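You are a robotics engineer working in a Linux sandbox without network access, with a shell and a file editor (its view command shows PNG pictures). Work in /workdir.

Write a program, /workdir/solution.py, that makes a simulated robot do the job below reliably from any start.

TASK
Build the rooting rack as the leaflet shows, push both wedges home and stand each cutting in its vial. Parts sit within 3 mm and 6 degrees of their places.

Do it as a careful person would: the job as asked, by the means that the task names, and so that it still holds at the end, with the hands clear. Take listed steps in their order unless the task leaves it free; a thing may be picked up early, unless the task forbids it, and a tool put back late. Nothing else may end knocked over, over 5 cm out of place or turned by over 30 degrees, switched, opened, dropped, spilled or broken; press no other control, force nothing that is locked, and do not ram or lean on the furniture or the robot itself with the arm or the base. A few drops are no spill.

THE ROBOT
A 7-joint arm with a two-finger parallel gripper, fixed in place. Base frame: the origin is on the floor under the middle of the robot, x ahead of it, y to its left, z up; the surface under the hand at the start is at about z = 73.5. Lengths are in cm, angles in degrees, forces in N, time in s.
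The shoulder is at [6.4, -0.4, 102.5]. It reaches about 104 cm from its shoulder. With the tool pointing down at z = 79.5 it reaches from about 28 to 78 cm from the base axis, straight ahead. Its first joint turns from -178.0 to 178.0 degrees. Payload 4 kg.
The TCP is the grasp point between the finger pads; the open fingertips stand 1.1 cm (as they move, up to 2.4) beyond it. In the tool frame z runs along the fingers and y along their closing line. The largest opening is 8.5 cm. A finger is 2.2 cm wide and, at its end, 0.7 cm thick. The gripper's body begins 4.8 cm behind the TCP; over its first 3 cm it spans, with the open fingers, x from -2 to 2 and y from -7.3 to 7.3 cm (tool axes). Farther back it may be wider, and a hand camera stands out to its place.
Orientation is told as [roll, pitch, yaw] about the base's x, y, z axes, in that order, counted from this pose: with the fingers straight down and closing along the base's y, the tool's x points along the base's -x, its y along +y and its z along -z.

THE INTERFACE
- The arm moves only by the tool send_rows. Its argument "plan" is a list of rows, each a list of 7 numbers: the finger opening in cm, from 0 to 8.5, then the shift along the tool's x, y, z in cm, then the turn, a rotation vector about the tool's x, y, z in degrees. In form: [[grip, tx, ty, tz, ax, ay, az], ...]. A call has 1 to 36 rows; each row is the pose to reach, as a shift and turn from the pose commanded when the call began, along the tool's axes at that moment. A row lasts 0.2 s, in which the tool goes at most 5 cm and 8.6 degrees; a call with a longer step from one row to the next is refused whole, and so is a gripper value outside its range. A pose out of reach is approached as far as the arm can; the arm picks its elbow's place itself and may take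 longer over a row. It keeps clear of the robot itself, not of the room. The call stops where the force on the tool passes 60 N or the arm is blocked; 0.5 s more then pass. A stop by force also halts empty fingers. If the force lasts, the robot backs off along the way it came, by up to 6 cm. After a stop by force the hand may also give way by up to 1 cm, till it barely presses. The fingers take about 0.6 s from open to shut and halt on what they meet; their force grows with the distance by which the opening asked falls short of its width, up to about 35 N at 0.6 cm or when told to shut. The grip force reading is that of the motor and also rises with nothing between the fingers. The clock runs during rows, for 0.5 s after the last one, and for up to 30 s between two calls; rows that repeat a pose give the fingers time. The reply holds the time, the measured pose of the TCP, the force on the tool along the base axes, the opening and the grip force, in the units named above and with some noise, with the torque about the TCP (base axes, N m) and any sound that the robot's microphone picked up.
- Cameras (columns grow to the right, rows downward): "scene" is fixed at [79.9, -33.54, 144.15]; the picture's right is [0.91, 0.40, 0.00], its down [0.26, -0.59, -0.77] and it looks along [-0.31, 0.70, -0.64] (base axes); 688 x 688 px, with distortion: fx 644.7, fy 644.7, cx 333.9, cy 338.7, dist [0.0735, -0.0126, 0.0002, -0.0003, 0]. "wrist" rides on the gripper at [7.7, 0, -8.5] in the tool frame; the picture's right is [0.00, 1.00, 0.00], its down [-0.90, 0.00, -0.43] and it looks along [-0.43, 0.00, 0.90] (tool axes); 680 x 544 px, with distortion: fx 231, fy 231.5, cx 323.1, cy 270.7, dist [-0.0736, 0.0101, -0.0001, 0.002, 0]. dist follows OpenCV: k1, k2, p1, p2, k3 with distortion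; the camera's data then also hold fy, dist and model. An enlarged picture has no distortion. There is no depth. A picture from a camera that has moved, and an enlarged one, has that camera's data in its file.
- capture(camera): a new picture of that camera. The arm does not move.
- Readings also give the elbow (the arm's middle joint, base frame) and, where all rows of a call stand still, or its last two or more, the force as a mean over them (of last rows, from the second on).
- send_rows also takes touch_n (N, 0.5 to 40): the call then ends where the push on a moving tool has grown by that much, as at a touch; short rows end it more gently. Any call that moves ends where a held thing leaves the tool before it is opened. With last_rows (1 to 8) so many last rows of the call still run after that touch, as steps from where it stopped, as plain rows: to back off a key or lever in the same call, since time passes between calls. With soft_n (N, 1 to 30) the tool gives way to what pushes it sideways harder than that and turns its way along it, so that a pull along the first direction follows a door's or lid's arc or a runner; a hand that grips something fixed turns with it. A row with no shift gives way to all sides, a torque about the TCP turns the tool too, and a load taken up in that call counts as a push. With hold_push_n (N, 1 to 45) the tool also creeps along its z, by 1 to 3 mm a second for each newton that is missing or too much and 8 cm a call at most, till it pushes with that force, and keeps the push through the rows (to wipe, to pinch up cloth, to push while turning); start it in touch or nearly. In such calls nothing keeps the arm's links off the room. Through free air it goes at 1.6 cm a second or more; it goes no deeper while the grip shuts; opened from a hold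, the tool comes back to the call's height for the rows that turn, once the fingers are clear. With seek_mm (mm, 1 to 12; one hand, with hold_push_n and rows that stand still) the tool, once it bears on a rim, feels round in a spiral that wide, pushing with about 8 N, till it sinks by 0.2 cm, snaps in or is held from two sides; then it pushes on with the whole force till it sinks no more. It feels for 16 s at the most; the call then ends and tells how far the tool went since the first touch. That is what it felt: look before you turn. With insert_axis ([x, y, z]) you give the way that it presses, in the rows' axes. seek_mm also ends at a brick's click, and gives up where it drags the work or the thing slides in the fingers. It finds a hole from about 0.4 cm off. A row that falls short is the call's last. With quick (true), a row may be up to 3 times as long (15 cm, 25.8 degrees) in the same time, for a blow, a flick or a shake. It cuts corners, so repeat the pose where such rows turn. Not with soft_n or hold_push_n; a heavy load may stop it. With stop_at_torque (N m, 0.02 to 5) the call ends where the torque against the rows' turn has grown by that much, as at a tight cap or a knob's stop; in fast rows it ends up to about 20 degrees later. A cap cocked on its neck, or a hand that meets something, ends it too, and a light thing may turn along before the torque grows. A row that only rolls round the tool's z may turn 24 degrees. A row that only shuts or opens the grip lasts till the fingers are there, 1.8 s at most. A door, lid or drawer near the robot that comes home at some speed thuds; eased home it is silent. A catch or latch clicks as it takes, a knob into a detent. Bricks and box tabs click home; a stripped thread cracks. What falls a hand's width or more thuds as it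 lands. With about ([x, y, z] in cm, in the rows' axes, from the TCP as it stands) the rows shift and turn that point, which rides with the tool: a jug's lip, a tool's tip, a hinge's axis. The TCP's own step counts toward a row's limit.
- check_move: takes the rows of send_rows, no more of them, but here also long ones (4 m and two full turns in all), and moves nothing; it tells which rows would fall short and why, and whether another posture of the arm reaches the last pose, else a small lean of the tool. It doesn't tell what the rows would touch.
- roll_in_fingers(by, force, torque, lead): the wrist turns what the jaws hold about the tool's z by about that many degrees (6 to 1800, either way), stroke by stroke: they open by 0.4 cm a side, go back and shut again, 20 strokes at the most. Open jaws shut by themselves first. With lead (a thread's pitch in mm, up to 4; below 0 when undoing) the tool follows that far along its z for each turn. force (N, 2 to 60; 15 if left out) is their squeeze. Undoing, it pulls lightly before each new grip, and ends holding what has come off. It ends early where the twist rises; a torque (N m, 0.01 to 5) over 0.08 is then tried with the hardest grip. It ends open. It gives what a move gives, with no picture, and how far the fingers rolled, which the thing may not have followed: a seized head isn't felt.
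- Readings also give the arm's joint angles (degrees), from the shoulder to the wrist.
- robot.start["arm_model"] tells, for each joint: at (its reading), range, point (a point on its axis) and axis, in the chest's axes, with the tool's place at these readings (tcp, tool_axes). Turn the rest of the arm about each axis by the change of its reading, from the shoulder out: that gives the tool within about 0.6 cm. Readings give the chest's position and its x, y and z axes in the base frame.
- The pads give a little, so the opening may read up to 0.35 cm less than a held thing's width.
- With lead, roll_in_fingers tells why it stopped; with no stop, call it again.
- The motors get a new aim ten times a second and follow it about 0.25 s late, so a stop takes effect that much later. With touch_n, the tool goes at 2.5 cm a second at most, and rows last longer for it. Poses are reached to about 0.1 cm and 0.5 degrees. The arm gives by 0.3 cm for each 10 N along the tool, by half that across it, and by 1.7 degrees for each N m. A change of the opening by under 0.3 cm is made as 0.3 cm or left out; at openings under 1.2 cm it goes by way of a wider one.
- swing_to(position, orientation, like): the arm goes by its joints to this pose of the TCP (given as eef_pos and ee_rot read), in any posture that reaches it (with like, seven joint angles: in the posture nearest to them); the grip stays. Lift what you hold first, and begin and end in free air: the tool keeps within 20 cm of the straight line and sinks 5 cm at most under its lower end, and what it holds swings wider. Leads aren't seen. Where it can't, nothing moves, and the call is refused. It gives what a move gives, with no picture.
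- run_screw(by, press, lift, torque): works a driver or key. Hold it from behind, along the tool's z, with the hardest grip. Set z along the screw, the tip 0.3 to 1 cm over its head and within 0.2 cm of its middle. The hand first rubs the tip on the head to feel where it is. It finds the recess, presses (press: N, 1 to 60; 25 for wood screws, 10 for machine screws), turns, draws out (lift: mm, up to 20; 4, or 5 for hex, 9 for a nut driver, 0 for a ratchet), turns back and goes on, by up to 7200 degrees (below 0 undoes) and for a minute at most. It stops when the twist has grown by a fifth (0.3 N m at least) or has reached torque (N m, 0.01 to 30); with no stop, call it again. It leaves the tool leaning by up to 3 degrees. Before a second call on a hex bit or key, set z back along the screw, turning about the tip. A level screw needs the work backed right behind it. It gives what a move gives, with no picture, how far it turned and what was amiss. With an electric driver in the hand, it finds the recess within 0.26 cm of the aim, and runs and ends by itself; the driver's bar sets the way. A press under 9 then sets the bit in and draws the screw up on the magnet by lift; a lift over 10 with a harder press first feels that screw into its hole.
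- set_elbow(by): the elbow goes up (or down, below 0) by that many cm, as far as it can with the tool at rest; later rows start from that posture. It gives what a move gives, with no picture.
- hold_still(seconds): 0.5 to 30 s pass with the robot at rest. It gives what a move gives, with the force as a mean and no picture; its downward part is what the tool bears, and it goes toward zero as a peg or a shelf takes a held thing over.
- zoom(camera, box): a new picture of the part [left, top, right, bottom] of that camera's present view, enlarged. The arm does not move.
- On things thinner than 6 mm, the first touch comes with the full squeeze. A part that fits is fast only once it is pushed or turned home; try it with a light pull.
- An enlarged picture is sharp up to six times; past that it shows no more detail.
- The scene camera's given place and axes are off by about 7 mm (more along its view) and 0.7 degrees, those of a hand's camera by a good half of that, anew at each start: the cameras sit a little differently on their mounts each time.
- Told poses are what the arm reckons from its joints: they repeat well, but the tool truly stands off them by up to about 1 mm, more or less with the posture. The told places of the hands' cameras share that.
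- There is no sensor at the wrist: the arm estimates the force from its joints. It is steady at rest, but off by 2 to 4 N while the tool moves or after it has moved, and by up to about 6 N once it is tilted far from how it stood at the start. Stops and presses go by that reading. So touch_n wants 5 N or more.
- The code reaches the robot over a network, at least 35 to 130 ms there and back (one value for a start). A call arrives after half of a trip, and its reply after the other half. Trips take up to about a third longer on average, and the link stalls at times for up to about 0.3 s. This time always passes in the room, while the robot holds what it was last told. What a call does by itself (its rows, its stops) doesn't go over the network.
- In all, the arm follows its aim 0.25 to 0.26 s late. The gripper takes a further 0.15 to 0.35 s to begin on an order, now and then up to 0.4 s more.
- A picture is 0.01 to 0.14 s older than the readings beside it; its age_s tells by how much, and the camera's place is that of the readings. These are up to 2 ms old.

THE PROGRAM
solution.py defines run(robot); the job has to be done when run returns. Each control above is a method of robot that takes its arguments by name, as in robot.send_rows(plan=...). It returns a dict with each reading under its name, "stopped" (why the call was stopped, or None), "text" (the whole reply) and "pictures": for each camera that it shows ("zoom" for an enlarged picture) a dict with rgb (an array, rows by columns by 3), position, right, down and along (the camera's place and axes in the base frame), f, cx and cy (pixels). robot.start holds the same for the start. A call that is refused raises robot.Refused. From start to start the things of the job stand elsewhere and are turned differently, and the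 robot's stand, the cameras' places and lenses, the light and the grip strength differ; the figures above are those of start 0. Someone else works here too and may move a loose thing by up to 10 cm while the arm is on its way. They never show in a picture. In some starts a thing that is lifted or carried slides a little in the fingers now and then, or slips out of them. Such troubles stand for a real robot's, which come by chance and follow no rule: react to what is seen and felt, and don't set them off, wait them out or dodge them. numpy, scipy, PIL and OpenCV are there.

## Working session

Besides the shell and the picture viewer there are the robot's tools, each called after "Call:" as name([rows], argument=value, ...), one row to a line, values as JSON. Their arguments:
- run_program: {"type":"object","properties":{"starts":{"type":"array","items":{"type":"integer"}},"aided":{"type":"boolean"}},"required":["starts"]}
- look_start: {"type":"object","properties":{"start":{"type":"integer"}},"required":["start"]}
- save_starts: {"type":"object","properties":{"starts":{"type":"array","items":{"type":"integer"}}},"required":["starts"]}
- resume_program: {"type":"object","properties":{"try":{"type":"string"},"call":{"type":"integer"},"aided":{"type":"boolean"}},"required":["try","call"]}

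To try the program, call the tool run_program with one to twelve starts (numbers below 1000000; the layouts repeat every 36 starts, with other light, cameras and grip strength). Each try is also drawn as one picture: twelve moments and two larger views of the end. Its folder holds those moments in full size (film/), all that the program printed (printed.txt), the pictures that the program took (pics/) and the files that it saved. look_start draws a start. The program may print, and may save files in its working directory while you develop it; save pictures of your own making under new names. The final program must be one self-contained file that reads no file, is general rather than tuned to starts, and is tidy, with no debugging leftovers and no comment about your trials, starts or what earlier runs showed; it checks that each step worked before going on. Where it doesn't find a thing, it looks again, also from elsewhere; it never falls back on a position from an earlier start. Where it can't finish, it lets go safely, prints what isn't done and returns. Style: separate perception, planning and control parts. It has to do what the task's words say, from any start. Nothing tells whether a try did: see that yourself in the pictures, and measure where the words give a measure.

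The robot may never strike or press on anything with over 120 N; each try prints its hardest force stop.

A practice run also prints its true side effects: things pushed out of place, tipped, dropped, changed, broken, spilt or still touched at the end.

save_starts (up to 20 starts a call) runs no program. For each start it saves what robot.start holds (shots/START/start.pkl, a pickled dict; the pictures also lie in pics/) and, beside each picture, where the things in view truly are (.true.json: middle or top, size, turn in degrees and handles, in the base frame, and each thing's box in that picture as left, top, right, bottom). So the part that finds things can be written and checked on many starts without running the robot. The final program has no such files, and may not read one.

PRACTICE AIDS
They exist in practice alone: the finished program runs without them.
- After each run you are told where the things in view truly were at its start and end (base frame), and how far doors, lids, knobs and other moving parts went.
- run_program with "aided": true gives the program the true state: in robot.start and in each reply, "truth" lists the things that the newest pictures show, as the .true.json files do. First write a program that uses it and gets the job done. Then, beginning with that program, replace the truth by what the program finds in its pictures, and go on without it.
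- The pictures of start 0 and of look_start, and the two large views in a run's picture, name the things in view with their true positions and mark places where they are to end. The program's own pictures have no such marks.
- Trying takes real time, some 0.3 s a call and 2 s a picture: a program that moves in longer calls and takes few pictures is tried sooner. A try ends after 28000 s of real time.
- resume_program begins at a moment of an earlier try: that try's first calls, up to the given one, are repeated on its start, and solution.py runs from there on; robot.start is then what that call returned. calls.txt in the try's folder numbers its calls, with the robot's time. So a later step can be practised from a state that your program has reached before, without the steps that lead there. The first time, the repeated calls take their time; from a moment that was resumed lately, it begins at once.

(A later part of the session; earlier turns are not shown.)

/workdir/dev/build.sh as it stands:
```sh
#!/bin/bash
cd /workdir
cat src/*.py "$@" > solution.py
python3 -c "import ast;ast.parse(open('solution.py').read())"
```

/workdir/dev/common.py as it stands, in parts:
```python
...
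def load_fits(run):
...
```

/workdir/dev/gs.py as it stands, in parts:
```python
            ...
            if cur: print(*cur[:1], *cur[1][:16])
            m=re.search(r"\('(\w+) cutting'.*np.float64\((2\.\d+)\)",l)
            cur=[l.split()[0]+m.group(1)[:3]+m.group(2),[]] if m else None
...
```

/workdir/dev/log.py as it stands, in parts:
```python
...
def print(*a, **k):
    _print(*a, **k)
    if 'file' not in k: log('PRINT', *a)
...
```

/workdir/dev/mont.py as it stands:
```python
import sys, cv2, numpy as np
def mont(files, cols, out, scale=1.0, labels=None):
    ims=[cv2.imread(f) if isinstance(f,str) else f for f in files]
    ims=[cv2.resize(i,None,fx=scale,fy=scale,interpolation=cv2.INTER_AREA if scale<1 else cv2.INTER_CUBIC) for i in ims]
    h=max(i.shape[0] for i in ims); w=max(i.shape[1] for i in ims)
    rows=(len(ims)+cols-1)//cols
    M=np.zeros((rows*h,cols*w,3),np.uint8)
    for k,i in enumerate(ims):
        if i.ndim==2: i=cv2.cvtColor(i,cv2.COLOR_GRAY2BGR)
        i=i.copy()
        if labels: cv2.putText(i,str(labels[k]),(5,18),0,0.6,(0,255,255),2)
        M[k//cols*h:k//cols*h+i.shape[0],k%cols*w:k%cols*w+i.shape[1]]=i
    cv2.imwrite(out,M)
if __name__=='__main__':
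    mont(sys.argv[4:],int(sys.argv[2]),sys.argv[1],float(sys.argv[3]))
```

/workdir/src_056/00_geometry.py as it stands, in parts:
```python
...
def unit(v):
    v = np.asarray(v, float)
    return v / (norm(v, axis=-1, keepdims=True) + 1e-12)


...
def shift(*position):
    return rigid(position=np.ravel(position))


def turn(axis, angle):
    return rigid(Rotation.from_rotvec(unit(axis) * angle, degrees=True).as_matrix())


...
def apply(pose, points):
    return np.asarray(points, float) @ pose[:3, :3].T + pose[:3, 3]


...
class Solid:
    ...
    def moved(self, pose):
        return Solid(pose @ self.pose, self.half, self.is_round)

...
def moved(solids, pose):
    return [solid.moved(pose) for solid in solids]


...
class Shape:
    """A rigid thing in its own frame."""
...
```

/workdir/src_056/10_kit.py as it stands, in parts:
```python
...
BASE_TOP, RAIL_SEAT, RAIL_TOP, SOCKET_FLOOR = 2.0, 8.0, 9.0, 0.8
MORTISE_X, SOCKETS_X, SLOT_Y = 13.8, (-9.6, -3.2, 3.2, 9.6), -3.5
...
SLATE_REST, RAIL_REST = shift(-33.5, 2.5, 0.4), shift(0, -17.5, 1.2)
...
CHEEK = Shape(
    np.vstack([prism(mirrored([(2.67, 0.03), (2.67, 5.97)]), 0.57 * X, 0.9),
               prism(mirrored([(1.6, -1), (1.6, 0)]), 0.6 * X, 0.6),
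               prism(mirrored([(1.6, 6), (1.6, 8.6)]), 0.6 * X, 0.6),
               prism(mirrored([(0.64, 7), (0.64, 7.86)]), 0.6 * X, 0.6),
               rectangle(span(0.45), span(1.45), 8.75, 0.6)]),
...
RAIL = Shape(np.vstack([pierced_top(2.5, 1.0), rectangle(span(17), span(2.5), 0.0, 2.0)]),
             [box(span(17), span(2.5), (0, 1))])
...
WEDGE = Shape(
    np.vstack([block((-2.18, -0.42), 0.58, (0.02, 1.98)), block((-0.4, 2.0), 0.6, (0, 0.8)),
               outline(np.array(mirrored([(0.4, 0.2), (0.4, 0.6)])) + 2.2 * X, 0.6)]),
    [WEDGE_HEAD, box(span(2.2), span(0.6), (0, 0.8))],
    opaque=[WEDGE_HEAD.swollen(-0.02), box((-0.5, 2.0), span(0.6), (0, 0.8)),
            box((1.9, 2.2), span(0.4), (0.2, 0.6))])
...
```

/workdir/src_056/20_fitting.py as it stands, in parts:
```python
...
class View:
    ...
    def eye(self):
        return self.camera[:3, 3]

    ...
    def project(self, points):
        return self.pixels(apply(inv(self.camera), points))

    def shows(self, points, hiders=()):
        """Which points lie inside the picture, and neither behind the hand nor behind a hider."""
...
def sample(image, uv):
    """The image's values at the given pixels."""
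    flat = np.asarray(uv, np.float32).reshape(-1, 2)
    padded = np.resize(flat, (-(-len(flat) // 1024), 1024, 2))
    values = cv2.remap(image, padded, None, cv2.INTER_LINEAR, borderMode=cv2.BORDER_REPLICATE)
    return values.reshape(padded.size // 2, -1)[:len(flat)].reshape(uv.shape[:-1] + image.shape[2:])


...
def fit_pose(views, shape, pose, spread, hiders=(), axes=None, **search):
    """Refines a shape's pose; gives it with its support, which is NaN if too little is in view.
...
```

View /workdir/view/a.png

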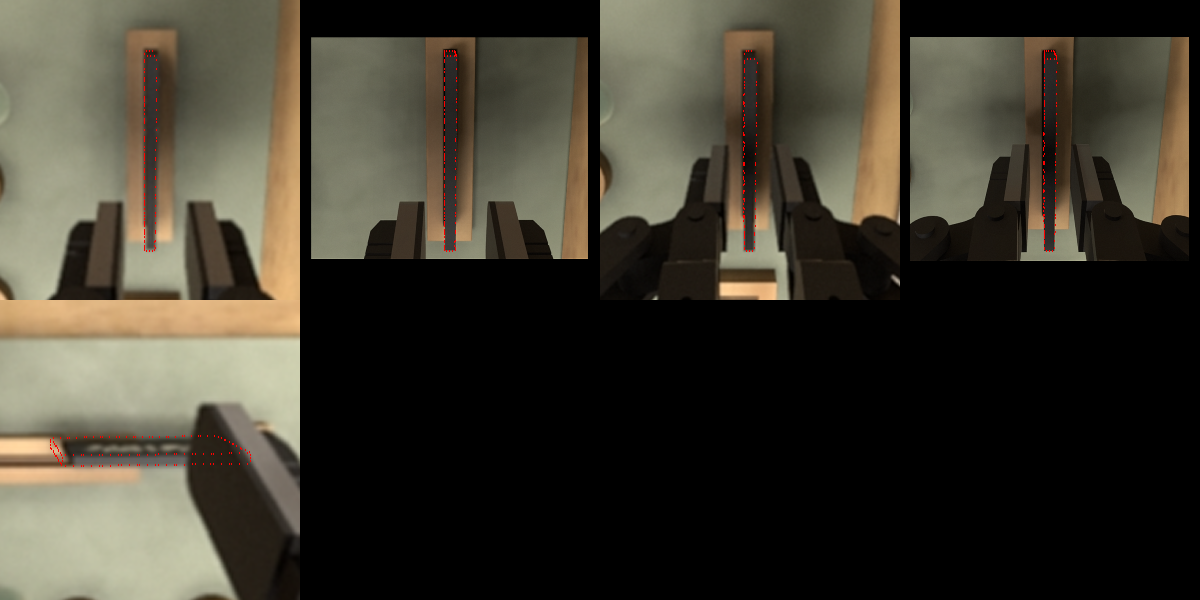

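```bash
cd /workdir; cat > dev/t_x.py <<'EOF'
from common import *
ims=[]
for run in ['056_start908','056_start990','055_start510','055_start601']:
    F=load_fits(run)
    f=[f for f in F if f['who']=='check_seated' and f['name']=='SLATE'][-1]
    f2=[f for f in F if f['who']=='get_bearings'][0]
    for vs,pose in ((f['get'](),f['out']),(f2['get'](),SLATE_REST)):
        vs=[v for v in vs if v.shows(apply(pose,np.array([[0,0,2.]])))[0]] or vs
        mid=apply(pose,2*Z)
        v=max(vs,key=lambda v: abs(unit(v.eye-mid)[1])*v.focal[0]/norm(v.eye-mid))
        s=np.sign(v.eye[1]-mid[1])
        xs,zs=np.meshgrid(np.linspace(-5,5,500),np.linspace(4.5,-0.5,250))
        P=apply(pose,np.stack([xs,0*xs+0.25*s,zs],-1))
        ims.append(np.uint8(np.clip(sample(v.rgb,v.project(P)),0,255))[...,::-1])
cv2.imwrite('view/a.png',np.vstack([np.hstack(ims[i:i+2]) for i in range(0,len(ims),2)]))
EOF
dev/py dev/t_x.py
```

```text
(no output)
```

View /workdir/view/a.png

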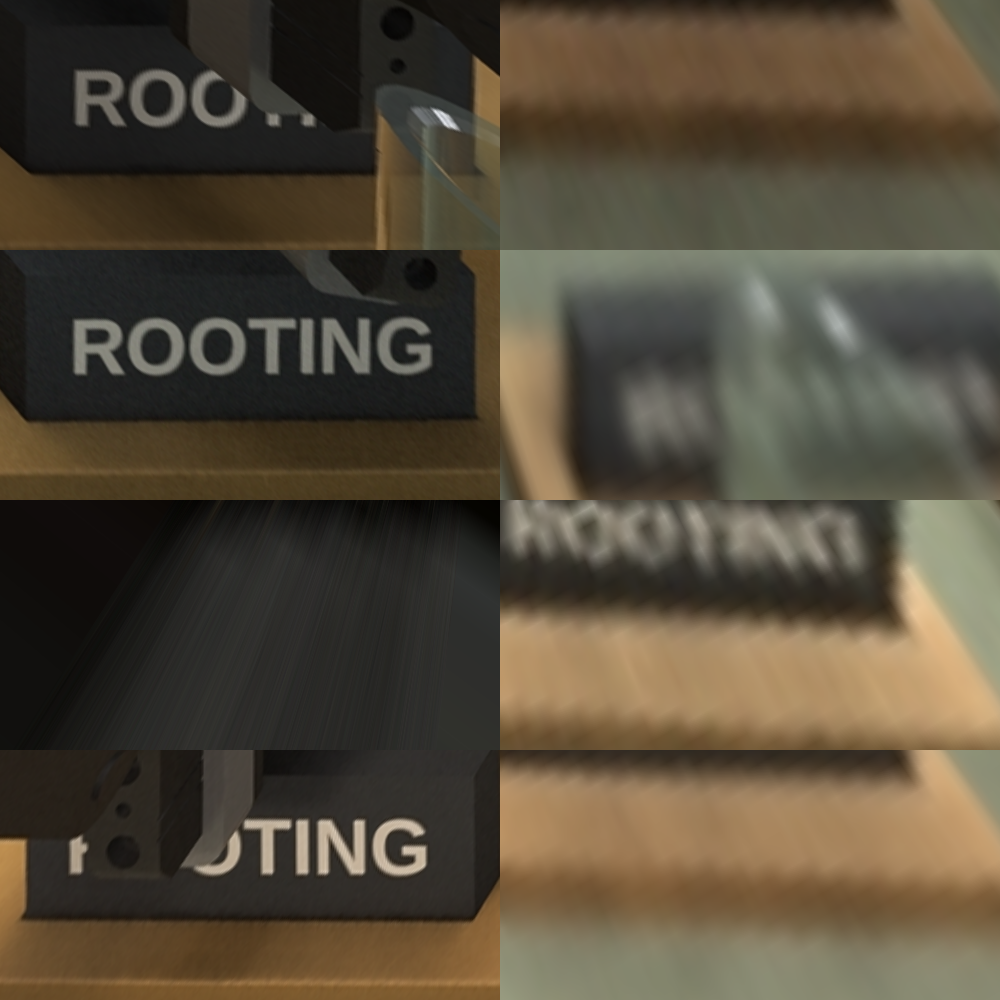

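```bash
cd /workdir; dev/build.sh dev/log.py; python3 -c "print([n%36 for n in (942,1126,1049,1300,1339,1377,1416,1455,1493,1531,1570,1609)])"
```

```text
[6, 10, 5, 4, 7, 9, 12, 15, 17, 19, 22, 25]
```

Call:
run_program(starts=[942,1126,1049,1300,1339,1377,1416,1455,1493,1531,1570,1609])

```text
start 942: the program ran to its end; ended at 1142 s after 724 calls; force stops 0; side effects: none; picture: runs/057_start942/film.png
truly, at the start (base frame, cm): side cheek middle [27.3, 50.0, 79.6], turned -45.0 degrees; locking wedge middle [24.6, 66.0, 74.1], turned -44.0 degrees; side cheek middle [59.1, 18.1, 79.6], turned -45.0 degrees; locking wedge middle [49.4, 11.2, 75.4], turned -102.0 degrees; top rail middle [29.8, 20.6, 76.1], turned -45.0 degrees; rooting vial middle [38.1, 25.5, 79.9], turned 130.0 degrees; tradescantia cutting middle [62.0, 2.4, 75.8], turned 135.0 degrees; rooting vial middle [27.3, 33.0, 79.9], turned -179.0 degrees; pothos cutting middle [59.5, -9.7, 75.7], turned 42.0 degrees; rooting vial middle [48.2, 38.1, 79.9], turned 32.0 degrees; coleus cutting middle [44.0, 2.7, 75.8], turned -100.0 degrees; rooting vial middle [41.1, 45.3, 79.9], turned 158.0 degrees; philodendron cutting middle [57.9, 8.4, 75.8], turned -63.0 degrees; slate sign middle [20.3, 58.4, 76.8], turned -45.0 degrees; work board middle [37.1, 27.9, 76.6], turned -45.0 degrees; rooting rack base middle [42.2, 33.0, 75.4], turned -45.0 degrees
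truly, at the end (base frame, cm): side cheek middle [32.5, 42.8, 80.2], turned -45.0 degrees; locking wedge middle [32.4, 42.9, 84.4], turned -45.0 degrees; side cheek middle [52.0, 23.3, 80.2], turned -45.0 degrees; locking wedge middle [52.2, 23.2, 84.4], turned 135.0 degrees; top rail middle [42.3, 33.0, 82.9], turned -45.0 degrees; rooting vial middle [44.5, 30.7, 80.7], turned 115.0 degrees; tradescantia cutting middle [35.4, 39.8, 87.8], turned -126.0 degrees; rooting vial middle [49.0, 26.3, 80.7], turned -179.0 degrees; pothos cutting middle [40.0, 35.3, 87.7], turned -148.0 degrees; rooting vial middle [40.0, 35.3, 80.7], turned 47.0 degrees; coleus cutting middle [44.5, 30.7, 87.7], turned -162.0 degrees; rooting vial middle [35.4, 39.8, 80.7], turned 143.0 degrees; philodendron cutting middle [49.0, 26.3, 87.8], turned -178.0 degrees; slate sign middle [39.7, 30.6, 77.2], turned -45.0 degrees; work board middle [37.1, 27.9, 76.6], turned -45.0 degrees; rooting rack base middle [42.2, 33.0, 75.4], turned -45.0 degrees
left wedge: it slipped out of the fingers
Not done: nothing
calls 724 real 1858 t 1141.5

start 1126: the program ran to its end; ended at 915 s after 682 calls; force stops 0; side effects: none; picture: runs/057_start1126/film.png
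truly, at the start (base frame, cm): side cheek middle [34.4, 50.0, 79.6], turned -45.0 degrees; locking wedge middle [39.9, 10.2, 75.4], turned -61.0 degrees; side cheek middle [66.2, 18.1, 79.6], turned -45.0 degrees; locking wedge middle [50.2, 15.7, 75.4], turned 51.0 degrees; top rail middle [36.9, 20.6, 76.1], turned -45.0 degrees; rooting vial middle [36.5, 29.0, 79.9], turned 161.0 degrees; tradescantia cutting middle [68.7, 10.4, 75.8], turned -126.0 degrees; rooting vial middle [19.9, 53.5, 79.9], turned -149.0 degrees; pothos cutting middle [67.7, 1.8, 75.8], turned -66.0 degrees; rooting vial middle [48.3, 23.0, 79.9], turned -50.0 degrees; coleus cutting middle [73.6, 18.1, 75.7], turned 158.0 degrees; rooting vial middle [15.8, 36.6, 79.9], turned -17.0 degrees; philodendron cutting middle [54.2, 1.0, 75.8], turned 107.0 degrees; slate sign middle [27.3, 58.4, 76.8], turned -45.0 degrees; work board middle [44.1, 27.9, 76.6], turned -45.0 degrees; rooting rack base middle [49.3, 33.0, 75.4], turned -45.0 degrees
truly, at the end (base frame, cm): side cheek middle [39.5, 42.7, 80.2], turned -45.0 degrees; locking wedge middle [59.2, 23.1, 84.4], turned 135.0 degrees; side cheek middle [59.1, 23.2, 80.2], turned -45.0 degrees; locking wedge middle [39.3, 42.9, 84.4], turned -45.0 degrees; top rail middle [49.3, 33.0, 82.9], turned -45.0 degrees; rooting vial middle [42.5, 39.8, 80.7], turned 144.0 degrees; tradescantia cutting middle [42.6, 39.8, 87.8], turned -141.0 degrees; rooting vial middle [56.1, 26.2, 80.7], turned -149.0 degrees; pothos cutting middle [47.1, 35.3, 87.7], turned -179.0 degrees; rooting vial middle [47.0, 35.3, 80.7], turned -46.0 degrees; coleus cutting middle [51.6, 30.8, 87.7], turned -156.0 degrees; rooting vial middle [51.6, 30.8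, 80.7], turned -17.0 degrees; philodendron cutting middle [56.1, 26.2, 87.8], turned -164.0 degrees; slate sign middle [46.8, 30.5, 77.2], turned -45.0 degrees; work board middle [44.1, 27.9, 76.6], turned -45.0 degrees; rooting rack base middle [49.3, 33.0, 75.4], turned -45.0 degrees
vial 1: the vial has slid in the fingers
Not done: nothing
calls 682 real 1643 t 915.0

start 1049: the program ran to its end; ended at 917 s after 670 calls; force stops 0; side effects: none; picture: runs/057_start1049/film.png
truly, at the start (base frame, cm): side cheek middle [34.4, 64.1, 79.6], turned -45.0 degrees; locking wedge middle [40.6, 42.4, 75.4], turned -122.0 degrees; side cheek middle [66.2, 32.3, 79.6], turned -45.0 degrees; locking wedge middle [65.0, 7.0, 75.4], turned -45.0 degrees; top rail middle [36.9, 34.8, 76.1], turned -45.0 degrees; rooting vial middle [30.0, 51.2, 79.9], turned 56.0 degrees; tradescantia cutting middle [73.1, 29.9, 75.8], turned -74.0 degrees; rooting vial middle [24.6, 55.2, 79.9], turned 135.0 degrees; pothos cutting middle [43.9, 37.8, 75.8], turned 81.0 degrees; rooting vial middle [18.7, 45.4, 79.9], turned 170.0 degrees; coleus cutting middle [50.0, 15.6, 75.8], turned 69.0 degrees; rooting vial middle [19.3, 77.1, 79.9], turned 31.0 degrees; philodendron cutting middle [76.0, 17.8, 75.8], turned 134.0 degrees; slate sign middle [27.3, 72.6, 76.8], turned -45.0 degrees; work board middle [44.1, 42.0, 76.6], turned -45.0 degrees
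truly, at the end (base frame, cm): side cheek middle [39.5, 57.0, 80.2], turned -45.0 degrees; locking wedge middle [39.4, 57.1, 84.4], turned -45.0 degrees; side cheek middle [59.1, 37.4, 80.2], turned -45.0 degrees; locking wedge middle [59.2, 37.2, 84.4], turned 135.0 degrees; top rail middle [49.3, 47.2, 82.9], turned -45.0 degrees; rooting vial middle [42.5, 54.0, 80.7], turned 27.0 degrees; tradescantia cutting middle [42.5, 53.9, 87.8], turned 114.0 degrees; rooting vial middle [47.0, 49.4, 80.7], turned 105.0 degrees; pothos cutting middle [47.1, 49.4, 87.7], turned 165.0 degrees; rooting vial middle [51.6, 44.9, 80.7], turned 110.0 degrees; coleus cutting middle [51.6, 45.0, 87.7], turned 154.0 degrees; rooting vial middle [56.1, 40.4, 80.7], turned -44.0 degrees; philodendron cutting middle [56.1, 40.4, 87.8], turned -164.0 degrees; slate sign middle [46.8, 44.7, 77.2], turned -45.0 degrees; work board middle [44.1, 42.0, 76.6], turned -45.0 degrees; rooting rack base middle [49.3, 47.2, 75.4], turned -45.0 degrees
Not done: nothing
calls 670 real 1585 t 916.9

start 1300: the program ran to its end; ended at 981 s after 684 calls; force stops 0; side effects: none; picture: runs/057_start1300/film.png
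truly, at the start (base frame, cm): side cheek middle [54.6, 11.0, 79.6], turned -90.0 degrees; locking wedge middle [61.1, -17.9, 75.4], turned -93.0 degrees; side cheek middle [54.7, -34.0, 79.6], turned -90.0 degrees; locking wedge middle [32.2, 8.5, 75.4], turned 179.0 degrees; top rail middle [35.7, -11.5, 76.1], turned -90.0 degrees; rooting vial middle [38.5, 29.5, 79.9], turned 105.0 degrees; tradescantia cutting middle [37.1, -48.6, 75.8], turned -45.0 degrees; rooting vial middle [46.1, 24.3, 79.9], turned -13.0 degrees; pothos cutting middle [54.1, -48.6, 75.8], turned 119.0 degrees; rooting vial middle [58.6, 29.7, 79.9], turned 5.0 degrees; coleus cutting middle [41.5, -30.5, 75.8], turned 88.0 degrees; rooting vial middle [51.2, 17.6, 79.9], turned 17.0 degrees; philodendron cutting middle [47.0, -52.1, 75.8], turned -156.0 degrees; slate sign middle [55.6, 22.0, 76.8], turned -90.0 degrees; rooting rack base middle [53.2, -11.5, 75.4], turned -90.0 degrees; work board middle [45.9, -11.5, 76.6], turned -90.0 degrees
truly, at the end (base frame, cm): side cheek middle [53.1, 2.3, 80.2], turned -90.0 degrees; locking wedge middle [53.1, -25.5, 84.4], turned 90.0 degrees; side cheek middle [53.1, -25.3, 80.2], turned -90.0 degrees; locking wedge middle [53.1, 2.6, 84.4], turned -90.0 degrees; top rail middle [53.1, -11.4, 82.9], turned -90.0 degrees; rooting vial middle [53.1, -21.1, 80.7], turned 105.0 degrees; tradescantia cutting middle [53.1, -1.8, 87.8], turned 24.0 degrees; rooting vial middle [53.2, -8.3, 80.7], turned -14.0 degrees; pothos cutting middle [53.1, -8.3, 87.7], turned 166.0 degrees; rooting vial middle [53.1, -14.6, 80.7], turned -80.0 degrees; coleus cutting middle [53.1, -14.6, 87.7], turned 124.0 degrees; rooting vial middle [53.2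, -1.8, 80.7], turned 17.0 degrees; philodendron cutting middle [53.2, -21.1, 87.8], turned 121.0 degrees; slate sign middle [49.7, -11.5, 77.2], turned -90.0 degrees; work board middle [45.9, -11.5, 76.6], turned -90.0 degrees; rooting rack base middle [53.2, -11.5, 75.4], turned -90.0 degrees
top rail: it slipped out of the fingers
Not done: nothing
calls 684 real 1701 t 981.1

start 1339: the program ran to its end; ended at 966 s after 686 calls; force stops 0; side effects: none; picture: runs/057_start1339/film.png
truly, at the start (base frame, cm): side cheek middle [34.4, 57.0, 79.6], turned -45.0 degrees; locking wedge middle [14.0, 62.7, 75.4], turned -37.0 degrees; side cheek middle [66.2, 25.2, 79.6], turned -45.0 degrees; locking wedge middle [48.1, 11.3, 75.4], turned -125.0 degrees; top rail middle [36.9, 27.7, 76.1], turned -45.0 degrees; rooting vial middle [13.1, 45.9, 79.9], turned 113.0 degrees; tradescantia cutting middle [71.4, 18.6, 75.8], turned 54.0 degrees; rooting vial middle [9.7, 56.1, 79.9], turned -104.0 degrees; pothos cutting middle [73.0, 5.4, 75.8], turned -29.0 degrees; rooting vial middle [27.8, 45.0, 79.9], turned -6.0 degrees; coleus cutting middle [59.2, 13.4, 75.8], turned -139.0 degrees; rooting vial middle [31.5, 69.0, 79.9], turned -33.0 degrees; philodendron cutting middle [57.2, 3.8, 75.8], turned 14.0 degrees; slate sign middle [27.3, 65.5, 76.8], turned -45.0 degrees; work board middle [44.1, 34.9, 76.6], turned -45.0 degrees; rooting rack base middle [49.3, 40.1, 75.4], turned -45.0 degrees
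truly, at the end (base frame, cm): side cheek middle [39.6, 49.8, 80.2], turned -45.0 degrees; locking wedge middle [39.4, 50.0, 84.4], turned -45.0 degrees; side cheek middle [59.0, 30.4, 80.2], turned -45.0 degrees; locking wedge middle [59.2, 30.2, 84.4], turned 135.0 degrees; top rail middle [49.3, 40.1, 82.9], turned -45.0 degrees; rooting vial middle [51.6, 37.9, 80.7], turned 114.0 degrees; tradescantia cutting middle [42.5, 46.9, 87.8], turned 51.0 degrees; rooting vial middle [56.1, 33.3, 80.7], turned -104.0 degrees; pothos cutting middle [47.1, 42.3, 87.7], turned -179.0 degrees; rooting vial middle [42.5, 46.9, 80.7], turned -6.0 degrees; coleus cutting middle [51.6, 37.9, 87.7], turned -141.0 degrees; rooting vial middle [47.1, 42.4, 80.7], turned -32.0 degrees; philodendron cutting middle [56.1, 33.4, 87.8], turned 151.0 degrees; slate sign middle [46.8, 37.6, 77.2], turned -45.0 degrees; work board middle [44.1, 34.9, 76.6], turned -45.0 degrees; rooting rack base middle [49.3, 40.1, 75.4], turned -45.0 degrees
vial 2: the vial is not where it was
Not done: nothing
calls 686 real 1654 t 965.6

start 1377: the program ran to its end; ended at 1051 s after 687 calls; force stops 0; side effects: none; picture: runs/057_start1377/film.png
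truly, at the start (base frame, cm): side cheek middle [59.7, 21.0, 79.6], turned -90.0 degrees; locking wedge middle [47.2, 5.1, 75.4], turned 37.0 degrees; side cheek middle [59.7, -24.0, 79.6], turned -90.0 degrees; locking wedge middle [39.9, -36.4, 75.4], turned -162.0 degrees; top rail middle [40.7, -1.5, 76.1], turned -90.0 degrees; rooting vial middle [42.3, 37.9, 79.9], turned 75.0 degrees; tradescantia cutting middle [54.9, -38.2, 75.8], turned 158.0 degrees; rooting vial middle [74.4, 26.2, 74.9], turned -88.0 degrees; pothos cutting middle [48.2, -3.7, 75.8], turned 3.0 degrees; rooting vial middle [47.8, 24.4, 79.9], turned 89.0 degrees; coleus cutting middle [51.7, -29.2, 75.8], turned 123.0 degrees; rooting vial middle [66.5, 10.3, 79.9], turned 4.0 degrees; philodendron cutting middle [45.5, -41.4, 75.8], turned -96.0 degrees; slate sign middle [60.7, 32.0, 76.8], turned -90.0 degrees; work board middle [50.9, -1.5, 76.6], turned -90.0 degrees; rooting rack base middle [58.1, -1.5, 75.4], turned -90.0 degrees
truly, at the end (base frame, cm): side cheek middle [58.2, 12.3, 80.2], turned -90.0 degrees; locking wedge middle [58.2, 12.6, 84.4], turned -90.0 degrees; side cheek middle [58.2, -15.3, 80.2], turned -90.0 degrees; locking wedge middle [58.2, -15.8, 84.4], turned 90.0 degrees; top rail middle [58.2, -1.5, 82.9], turned -90.0 degrees; rooting vial middle [58.2, -4.7, 80.7], turned 75.0 degrees; tradescantia cutting middle [58.2, 8.1, 87.8], turned -170.0 degrees; rooting vial middle [58.2, -11.1, 80.7], turned 149.0 degrees; pothos cutting middle [58.1, 1.7, 87.7], turned 135.0 degrees; rooting vial middle [58.2, 1.7, 80.7], turned 88.0 degrees; coleus cutting middle [58.2, -4.7, 87.7], turned 174.0 degrees; rooting vial middle [58.2, 8.1, 80.7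], turned 19.0 degrees; philodendron cutting middle [58.2, -11.1, 87.8], turned 137.0 degrees; slate sign middle [54.7, -1.5, 77.2], turned -90.0 degrees; work board middle [50.9, -1.5, 76.6], turned -90.0 degrees; rooting rack base middle [58.2, -1.5, 75.4], turned -90.0 degrees
Not done: nothing
calls 686 real 1854 t 1051.3

start 1416: the program ran to its end; ended at 951 s after 666 calls; force stops 0; side effects: none; picture: runs/057_start1416/film.png
truly, at the start (base frame, cm): side cheek middle [34.4, 64.1, 79.6], turned -45.0 degrees; locking wedge middle [22.9, 57.4, 75.4], turned 108.0 degrees; side cheek middle [66.2, 32.3, 79.6], turned -45.0 degrees; locking wedge middle [60.4, 29.5, 75.4], turned 79.0 degrees; top rail middle [36.9, 34.8, 76.1], turned -45.0 degrees; rooting vial middle [25.6, 52.3, 79.9], turned 51.0 degrees; tradescantia cutting middle [64.0, 7.7, 75.8], turned -39.0 degrees; rooting vial middle [17.4, 68.4, 79.9], turned 109.0 degrees; pothos cutting middle [59.6, 16.7, 75.8], turned 143.0 degrees; rooting vial middle [39.3, 67.9, 79.9], turned -133.0 degrees; coleus cutting middle [67.9, 26.0, 75.8], turned 82.0 degrees; rooting vial middle [26.9, 66.8, 79.9], turned -70.0 degrees; philodendron cutting middle [74.0, 18.9, 75.8], turned -135.0 degrees; slate sign middle [27.3, 72.6, 76.8], turned -45.0 degrees
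truly, at the end (base frame, cm): side cheek middle [39.5, 56.9, 80.2], turned -45.0 degrees; locking wedge middle [39.4, 57.1, 84.4], turned -45.0 degrees; side cheek middle [59.1, 37.4, 80.2], turned -45.0 degrees; locking wedge middle [59.2, 37.2, 84.4], turned 135.0 degrees; top rail middle [49.3, 47.2, 82.9], turned -45.0 degrees; rooting vial middle [47.1, 49.4, 80.7], turned 50.0 degrees; tradescantia cutting middle [42.5, 54.0, 87.8], turned 129.0 degrees; rooting vial middle [51.5, 44.9, 80.7], turned 49.0 degrees; pothos cutting middle [47.1, 49.5, 87.7], turned -149.0 degrees; rooting vial middle [42.5, 54.0, 80.7], turned -132.0 degrees; coleus cutting middle [51.5, 45.0, 87.7], turned 159.0 degrees; rooting vial middle [56.0, 40.4, 80.7], turned -160.0 degrees; philodendron cutting middle [56.1, 40.4, 87.8], turned -163.0 degrees; slate sign middle [46.8, 44.6, 77.2], turned -45.0 degrees; work board middle [44.1, 42.0, 76.6], turned -45.0 degrees; rooting rack base middle [49.3, 47.2, 75.4], turned -45.0 degrees
Not done: nothing
calls 666 real 1634 t 951.4

start 1455: the program ran to its end; ended at 1045 s after 735 calls; force stops 0; side effects: none; picture: runs/057_start1455/film.png
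truly, at the start (base frame, cm): side cheek middle [27.3, 57.0, 79.6], turned -45.0 degrees; locking wedge middle [7.0, 46.5, 75.4], turned 128.0 degrees; side cheek middle [59.2, 25.2, 79.6], turned -45.0 degrees; locking wedge middle [36.7, 34.5, 75.4], turned 93.0 degrees; top rail middle [29.8, 27.7, 76.1], turned -45.0 degrees; rooting vial middle [36.3, 68.7, 74.9], turned 137.0 degrees; tradescantia cutting middle [65.4, 29.0, 75.8], turned 34.0 degrees; rooting vial middle [8.1, 54.0, 79.9], turned -35.0 degrees; pothos cutting middle [49.2, 23.0, 76.1], turned -16.0 degrees; rooting vial middle [22.2, 47.0, 79.9], turned 87.0 degrees; coleus cutting middle [62.6, 1.6, 75.7], turned 30.0 degrees; rooting vial middle [0.5, 51.1, 79.9], turned 103.0 degrees; philodendron cutting middle [57.1, -3.0, 75.8], turned 150.0 degrees; slate sign middle [20.3, 65.5, 76.8], turned -45.0 degrees; rooting rack base middle [42.2, 40.1, 75.4], turned -45.0 degrees; work board middle [37.1, 34.9, 76.6], turned -45.0 degrees
truly, at the end (base frame, cm): side cheek middle [32.4, 49.9, 80.2], turned -45.0 degrees; locking wedge middle [52.1, 30.2, 84.4], turned 135.0 degrees; side cheek middle [51.9, 30.3, 80.2], turned -45.0 degrees; locking wedge middle [32.2, 50.0, 84.4], turned -45.0 degrees; top rail middle [42.1, 40.1, 82.9], turned -45.0 degrees; rooting vial middle [49.0, 33.3, 80.7], turned 75.0 degrees; tradescantia cutting middle [35.4, 46.8, 87.8], turned 84.0 degrees; rooting vial middle [39.9, 42.4, 80.7], turned -95.0 degrees; pothos cutting middle [39.9, 42.4, 87.7], turned 7.0 degrees; rooting vial middle [35.4, 46.9, 80.7], turned 87.0 degrees; coleus cutting middle [44.5, 37.9, 87.7], turned -141.0 degrees; rooting vial middle [44.5, 37.8, 80.7], turned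 13.0 degrees; philodendron cutting middle [48.9, 33.3, 87.8], turned -179.0 degrees; slate sign middle [39.7, 37.6, 77.2], turned -45.0 degrees; work board middle [37.1, 34.9, 76.6], turned -45.0 degrees; rooting rack base middle [42.2, 40.1, 75.4], turned -45.0 degrees
vial 2: the vial lies otherwise than it seemed
green cutting: the green cutting has slid in the fingers
red cutting: the red cutting has slid in the fingers
Not done: nothing
calls 734 real 1884 t 1044.5

start 1493: the program ran to its end; ended at 914 s after 661 calls; force stops 0; side effects: none; picture: runs/057_start1493/film.png
truly, at the start (base frame, cm): side cheek middle [34.4, 50.0, 79.6], turned -45.0 degrees; locking wedge middle [37.0, 29.1, 75.4], turned -62.0 degrees; side cheek middle [66.2, 18.1, 79.6], turned -45.0 degrees; locking wedge middle [57.8, -3.4, 75.4], turned -36.0 degrees; top rail middle [36.9, 20.6, 76.1], turned -45.0 degrees; rooting vial middle [9.1, 49.1, 79.9], turned 50.0 degrees; tradescantia cutting middle [62.5, 4.5, 75.8], turned -130.0 degrees; rooting vial middle [10.4, 42.9, 79.9], turned 32.0 degrees; pothos cutting middle [43.7, 25.3, 75.8], turned 39.0 degrees; rooting vial middle [21.8, 58.6, 79.9], turned -62.0 degrees; coleus cutting middle [72.3, 13.8, 75.8], turned 127.0 degrees; rooting vial middle [26.2, 51.8, 79.9], turned -137.0 degrees; philodendron cutting middle [71.2, -3.7, 75.8], turned 103.0 degrees; slate sign middle [27.3, 58.4, 76.8], turned -45.0 degrees; rooting rack base middle [49.3, 33.0, 75.4], turned -45.0 degrees; work board middle [44.1, 27.9, 76.6], turned -45.0 degrees
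truly, at the end (base frame, cm): side cheek middle [39.5, 42.8, 80.2], turned -45.0 degrees; locking wedge middle [39.4, 42.9, 84.4], turned -45.0 degrees; side cheek middle [59.0, 23.2, 80.2], turned -45.0 degrees; locking wedge middle [59.2, 23.1, 84.4], turned 135.0 degrees; top rail middle [49.3, 33.0, 82.9], turned -45.0 degrees; rooting vial middle [56.0, 26.2, 80.7], turned 50.0 degrees; tradescantia cutting middle [42.5, 39.8, 87.8], turned -140.0 degrees; rooting vial middle [51.5, 30.7, 80.7], turned 32.0 degrees; pothos cutting middle [47.1, 35.3, 87.7], turned -149.0 degrees; rooting vial middle [47.0, 35.3, 80.7], turned -121.0 degrees; coleus cutting middle [51.5, 30.7, 87.7], turned -161.0 degrees; rooting vial middle [42.5, 39.8, 80.7], turned -136.0 degrees; philodendron cutting middle [56.0, 26.2, 87.8], turned -156.0 degrees; slate sign middle [46.8, 30.5, 77.2], turned -45.0 degrees; work board middle [44.1, 27.9, 76.6], turned -45.0 degrees; rooting rack base middle [49.3, 33.0, 75.4], turned -45.0 degrees
Not done: nothing
calls 661 real 1575 t 914.1

start 1531: the program ran to its end; ended at 1003 s after 703 calls; force stops 0; side effects: none; picture: runs/057_start1531/film.png
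truly, at the start (base frame, cm): side cheek middle [60.6, -37.9, 79.6], turned -135.0 degrees; locking wedge middle [61.2, -33.8, 75.4], turned -68.0 degrees; side cheek middle [28.7, -69.8, 79.6], turned -135.0 degrees; locking wedge middle [32.9, -48.2, 75.4], turned 32.0 degrees; top rail middle [31.2, -40.4, 76.1], turned -135.0 degrees; rooting vial middle [47.3, -18.3, 79.9], turned 71.0 degrees; tradescantia cutting middle [21.0, -79.4, 75.8], turned 166.0 degrees; rooting vial middle [49.1, -28.6, 79.9], turned -73.0 degrees; pothos cutting middle [43.2, -41.6, 75.8], turned 139.0 degrees; rooting vial middle [66.0, -16.3, 79.9], turned 20.0 degrees; coleus cutting middle [11.3, -67.8, 75.8], turned -43.0 degrees; rooting vial middle [55.9, -52.2, 79.9], turned 132.0 degrees; philodendron cutting middle [5.7, -63.6, 75.8], turned 155.0 degrees; slate sign middle [69.0, -30.9, 76.8], turned -135.0 degrees; work board middle [38.5, -47.7, 76.6], turned -135.0 degrees; rooting rack base middle [43.6, -52.8, 75.4], turned -135.0 degrees
truly, at the end (base frame, cm): side cheek middle [53.4, -43.1, 80.2], turned -135.0 degrees; locking wedge middle [53.6, -42.9, 84.4], turned -136.0 degrees; side cheek middle [33.9, -62.6, 80.2], turned -135.0 degrees; locking wedge middle [33.7, -62.7, 84.4], turned 45.0 degrees; top rail middle [43.6, -52.8, 82.9], turned -135.0 degrees; rooting vial middle [41.4, -55.1, 80.7], turned 86.0 degrees; tradescantia cutting middle [50.4, -46.0, 87.8], turned 24.0 degrees; rooting vial middle [45.9, -50.6, 80.7], turned -58.0 degrees; pothos cutting middle [45.9, -50.6, 87.7], turned 108.0 degrees; rooting vial middle [36.9, -59.6, 80.7], turned 5.0 degrees; coleus cutting middle [41.4, -55.1, 87.7], turned 64.0 degrees; rooting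 vial middle [50.4, -46.0, 80.7], turned 162.0 degrees; philodendron cutting middle [36.9, -59.6, 87.8], turned 46.0 degrees; slate sign middle [41.1, -50.4, 77.2], turned -135.0 degrees; work board middle [38.5, -47.7, 76.6], turned -135.0 degrees; rooting rack base middle [43.6, -52.8, 75.4], turned -135.0 degrees
vial 1: the vial is not where it was
vial 1: the vial does not sit in its place
Not done: nothing
calls 703 real 1761 t 1003.2

start 1570: the program ran to its end; ended at 1003 s after 673 calls; force stops 0; side effects: none; picture: runs/057_start1570/film.png
truly, at the start (base frame, cm): side cheek middle [34.4, 64.1, 79.6], turned -45.0 degrees; locking wedge middle [30.9, 60.3, 75.4], turned -48.0 degrees; side cheek middle [66.2, 32.3, 79.6], turned -45.0 degrees; locking wedge middle [41.8, 21.6, 75.4], turned 121.0 degrees; top rail middle [36.9, 34.8, 76.1], turned -45.0 degrees; rooting vial middle [10.0, 59.0, 79.9], turned -46.0 degrees; tradescantia cutting middle [71.4, 29.8, 75.8], turned -50.0 degrees; rooting vial middle [12.2, 64.9, 79.9], turned -58.0 degrees; pothos cutting middle [74.2, 21.2, 75.8], turned 153.0 degrees; rooting vial middle [31.9, 73.3, 79.9], turned -125.0 degrees; coleus cutting middle [45.2, 38.1, 75.8], turned 77.0 degrees; rooting vial middle [23.9, 69.2, 79.9], turned -128.0 degrees; philodendron cutting middle [67.0, 7.3, 75.8], turned -103.0 degrees; slate sign middle [27.3, 72.6, 76.8], turned -45.0 degrees; work board middle [44.1, 42.0, 76.6], turned -45.0 degrees; rooting rack base middle [49.2, 47.1, 75.4], turned -45.0 degrees
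truly, at the end (base frame, cm): side cheek middle [39.5, 56.9, 80.2], turned -45.0 degrees; locking wedge middle [59.2, 37.3, 84.4], turned 135.0 degrees; side cheek middle [59.0, 37.4, 80.2], turned -45.0 degrees; locking wedge middle [39.3, 57.0, 84.4], turned -45.0 degrees; top rail middle [49.3, 47.2, 82.9], turned -45.0 degrees; rooting vial middle [56.1, 40.4, 80.7], turned -91.0 degrees; tradescantia cutting middle [42.5, 53.9, 87.8], turned -171.0 degrees; rooting vial middle [46.9, 49.4, 80.7], turned -87.0 degrees; pothos cutting middle [47.0, 49.5, 87.7], turned 166.0 degrees; rooting vial middle [51.6, 44.9, 80.7], turned -156.0 degrees; coleus cutting middle [51.6, 44.9, 87.7], turned 154.0 degrees; rooting vial middle [42.4, 54.0, 80.7], turned -143.0 degrees; philodendron cutting middle [56.2, 40.4, 87.8], turned 166.0 degrees; slate sign middle [46.8, 44.7, 77.2], turned -45.0 degrees; work board middle [44.1, 42.0, 76.6], turned -45.0 degrees; rooting rack base middle [49.3, 47.1, 75.4], turned -45.0 degrees
slate: the slate has slid in the fingers
Not done: nothing
calls 673 real 1734 t 1002.7

start 1609: the program ran to its end; ended at 857 s after 654 calls; force stops 0; side effects: none; picture: runs/057_start1609/film.png
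truly, at the start (base frame, cm): side cheek middle [57.0, -34.4, 79.6], turned -135.0 degrees; locking wedge middle [64.3, -18.4, 75.4], turned 35.0 degrees; side cheek middle [25.2, -66.2, 79.6], turned -135.0 degrees; locking wedge middle [52.6, -48.8, 75.4], turned -164.0 degrees; top rail middle [27.7, -36.9, 76.1], turned -135.0 degrees; rooting vial middle [38.0, -38.0, 79.9], turned -111.0 degrees; tradescantia cutting middle [14.2, -70.5, 75.8], turned -91.0 degrees; rooting vial middle [44.5, -14.6, 79.9], turned -133.0 degrees; pothos cutting middle [-2.7, -63.5, 75.8], turned 83.0 degrees; rooting vial middle [32.8, -40.7, 79.9], turned 59.0 degrees; coleus cutting middle [22.9, -72.2, 75.8], turned -163.0 degrees; rooting vial middle [57.6, -27.2, 79.9], turned -118.0 degrees; philodendron cutting middle [17.4, -56.0, 75.8], turned 125.0 degrees; slate sign middle [65.5, -27.3, 76.8], turned -135.0 degrees; work board middle [34.9, -44.1, 76.6], turned -135.0 degrees; rooting rack base middle [40.0, -49.3, 75.4], turned -135.0 degrees
truly, at the end (base frame, cm): side cheek middle [49.8, -39.6, 80.2], turned -135.0 degrees; locking wedge middle [30.1, -59.2, 84.4], turned 45.0 degrees; side cheek middle [30.3, -59.0, 80.2], turned -135.0 degrees; locking wedge middle [50.0, -39.4, 84.4], turned -135.0 degrees; top rail middle [40.0, -49.3, 82.9], turned -135.0 degrees; rooting vial middle [46.9, -42.6, 80.7], turned -126.0 degrees; tradescantia cutting middle [46.8, -42.6, 87.8], turned -21.0 degrees; rooting vial middle [33.3, -56.0, 80.7], turned 135.0 degrees; pothos cutting middle [42.3, -47.1, 87.7], turned 121.0 degrees; rooting vial middle [42.4, -47.1, 80.7], turned 29.0 degrees; coleus cutting middle [37.8, -51.6, 87.7], turned 109.0 degrees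; rooting vial middle [37.8, -51.6, 80.7], turned -120.0 degrees; philodendron cutting middle [33.3, -56.0, 87.8], turned 106.0 degrees; slate sign middle [37.6, -46.8, 77.2], turned -135.0 degrees; work board middle [34.9, -44.1, 76.6], turned -135.0 degrees; rooting rack base middle [40.0, -49.3, 75.4], turned -135.0 degrees
left cheek: the cheek has slid in the fingers
Not done: nothing
calls 654 real 1591 t 856.8
```

```bash
cd /workdir; grep -n "PRINT\|PLAN\|SEATED" runs/057_start1377/log.txt | sed 's/np.float64//g; s/array//g; s/  */ /g' | cut -c1-170; 
```

```text
40:#25 PLAN left cheek ('cheek', ([-22.5 , 1.5 , 1.36]), '>', ([-13.8, 0. , 2. ]), True, (1.2), 0, 0, (0.0))
87:#58 SEATED left cheek [0.03 0.09]
91:#59 PLAN right cheek ('cheek', ([22.5 , 1.5 , 1.36]), '>', ([13.8, 0. , 2. ]), True, (1.2), 0, 0, (0.1))
136:#92 SEATED right cheek [0.03 0.13]
140:#93 PLAN slate ('slate', ([-33.5, 2.5, 0.4]), '>', ([ 0. , -3.5, 0.8]), True, (0.5), 0, 0, (0.2))
190:#128 SEATED slate [0.02 0.06]
194:#129 PLAN top rail ('top rail', ([ 0. , -17.5, 1.2]), '>', ([0., 0., 8.]), True, (5.0), 0, 0, (0.4))
245:#168 SEATED top rail [0.03 0.15]
249:#169 PLAN left wedge ('green cutting', ([ 0.77, -10. , 1.65]), '>', ([ 11.49, -12. , 1.55]), False, (2.9), 3, 4, (0.1))
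276:#192 PLAN left wedge ('wedge', ([ -6.61, -10.93, 0. ]), '>', ([-15.7, 0. , 9. ]), True, (1.2), 10, 10, (2.7))
370:#227 SEATED left wedge [1.69 0.02]
388:#239 SEATED left wedge [0.03 0.04]
390:#239 PLAN right wedge ('wedge', ([ 34.9, -18.2, 0. ]), '>', ([-37.55, -3.74, 0. ]), False, (1.2), 0, 0, (4.8))
467:#262 PLAN right wedge ('wedge', ([-37.55, -3.74, 0. ]), '>', ([15.7, 0. , 9. ]), True, (1.2), 0, 0, (0.8))
561:#296 SEATED right wedge [1.69 0.08]
579:#308 SEATED right wedge [0.01 0.02]
596:#319 SEATED left wedge [0.03 0.04]
598:#319 PLAN vial 1 ('vial', ([-11.8 , 8.35, 0. ]), '>', ([-9.6, 0. , 0.8]), True, (2.8), 0, 0, (0.1))
639:#351 SEATED vial 1 [0.04 0.21]
643:#352 PLAN vial 2 ('vial', ([-25.85, -10.34, 0. ]), '>', ([-3.2, 0. , 0.8]), True, (2.8), 0, 0, (0.1))
684:#384 SEATED vial 2 [0.01 0.11]
688:#385 PLAN vial 3 ('vial', ([-39.33, -15.86, 0. ]), '>', ([3.2, 0. , 0.8]), True, (2.8), 0, 0, (0.3))
729:#418 SEATED vial 3 [0.02 0.01]
733:#419 PLAN vial 4 ('vial', ([-27.46, 10.79, 0.5 ]), '>', ([-19.5, -14. , 1.4]), False, (2.8), 20, 20, (1.4))
765:#442 PLAN vial 4 ('vial', ([-19.5, -14. , 1.4]), '>', ([9.6, 0. , 0.8]), True, (2.8), 40, 50, (3.2))
814:#480 SEATED vial 4 [0.03 0.1 ]
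818:#481 PLAN purple cutting ('purple cutting', ([38.12, -3.92, 1.53]), '>', ([36.18, 0.74, 1.55]), False, (2.9), 16, 14, (0.3))
847:#505 PLAN purple cutting ('purple cutting', ([36.18, 0.74, 1.55]), '>', ([-9.6, 0. , 11.8]), True, (2.9), 36, 60, (4.6))
896:#542 SEATED purple cutting [0.1 0.13]
900:#543 PLAN green cutting ('green cutting', ([ 11.49, -12. , 1.55]), '>', ([-3.2, 0. , 11.8]), True, (2.9), 36, 60, (4.9))
948:#580 SEATED green cutting [0.08 0.1 ]
952:#581 PLAN red cutting ('red cutting', ([28.5 , -7.75, 1.58]), '>', ([36.18, 0.74, 1.55]), False, (2.45), 7, 6, (5.4))
980:#605 PLAN red cutting ('red cutting', ([36.18, 0.74, 1.55]), '>', ([ 3.2, 0. , 11.8]), True, (2.9), 36, 60, (4.6))
1029:#643 SEATED red cutting [0.02 0.03]
1033:#644 PLAN yellow cutting ('yellow cutting', ([ 40.02, -11.07, 1.61]), '>', ([ 9.6, 0. , 11.8]), True, (2.9), 27, 70, (7.2))
1081:#682 SEATED yellow cutting [0.27 0.02]
1087:#686 PRINT Not done: nothing
1088:#686 PRINT calls 686 real 1854 t 1051.3
```

```bash
cd /workdir; dev/build.sh; cat > dev/t_wd.py <<'EOF'
from common import *
run=sys.argv[1]; side=int(sys.argv[2])
F=load_fits(run); seen=set()
W=shift(side*14.0,0,RAIL_TOP)@turn(Z,90+90*side); C=shift(side*MORTISE_X,0,BASE_TOP); Rl=shift(0,0,RAIL_SEAT)
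frame_=Shape(np.vstack([apply(C,CHEEK.edges),apply(Rl,RAIL.edges)]),[*moved(CHEEK.opaque,C),*moved(RAIL.opaque,Rl)])
for f in F:
    if f['who'] not in('follow_rack',) or f['calls'][0]<int(sys.argv[3]) or f['calls'][0] in seen: continue
    seen.add(f['calls'][0]); out=[]
    for v in f['get']():
        a,s=fit_pose([v],frame_,np.eye(4),(0.1,0.1,0,0,0,0),moved(WEDGE.opaque,W))
        w,sw=fit_pose([v],WEDGE,a@W,(0.25,0,0,0,0,0),moved(frame_.opaque,a))
        out.append(f"{v.name[0]}{v.call} {(inv(a)@w)[0,3]:.2f} s{sw:.2f}" if sw==sw else '-')
    print(out)
EOF
OMP_NUM_THREADS=1 dev/py dev/t_wd.py 057_start1377 1 290
```

```text
['w293 14.35 s0.52', 'w294 13.90 s0.35', 's296 13.93 s0.43']
['w305 13.98 s0.63', 'w306 14.00 s0.51', 's308 14.00 s0.42']
['w316 13.99 s0.67', '-', '-']
['-', '-', '-']
['-', '-', '-']
['-', '-', '-']
['w368 13.97 s0.74', '-', '-']
['w375 13.89 s0.64', '-', '-']
['w381 13.93 s0.72', '-', '-']
['w402 13.98 s0.83', '-', 's405 13.96 s0.65']
['w409 13.97 s0.71', 'w410 13.98 s0.50', 's412 14.01 s0.71']
['w415 13.96 s0.78', '-', 's418 13.97 s0.68']
['w464 13.94 s0.52', 'w465 13.91 s0.38', 's467 14.02 s0.63']
['w471 14.17 s0.44', 'w472 14.11 s0.33', 's474 14.05 s0.73']
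['w477 14.09 s0.51', 'w478 14.00 s0.34', 's480 14.05 s0.63']
['-', '-', '-']
['-', '-', '-']
['-', '-', '-']
['-', '-', '-']
['-', '-', '-']
['-', '-', '-']
['-', '-', '-']
['-', '-', '-']
['w640 14.46 s0.32', '-', '-']
['w667 14.38 s0.60', '-', 's670 14.33 s0.62']
['w673 14.33 s0.70', 'w674 13.78 s0.41', 's676 14.32 s0.30']
['w679 14.35 s0.44', 'w680 14.30 s0.29', 's682 14.36 s0.47']
```

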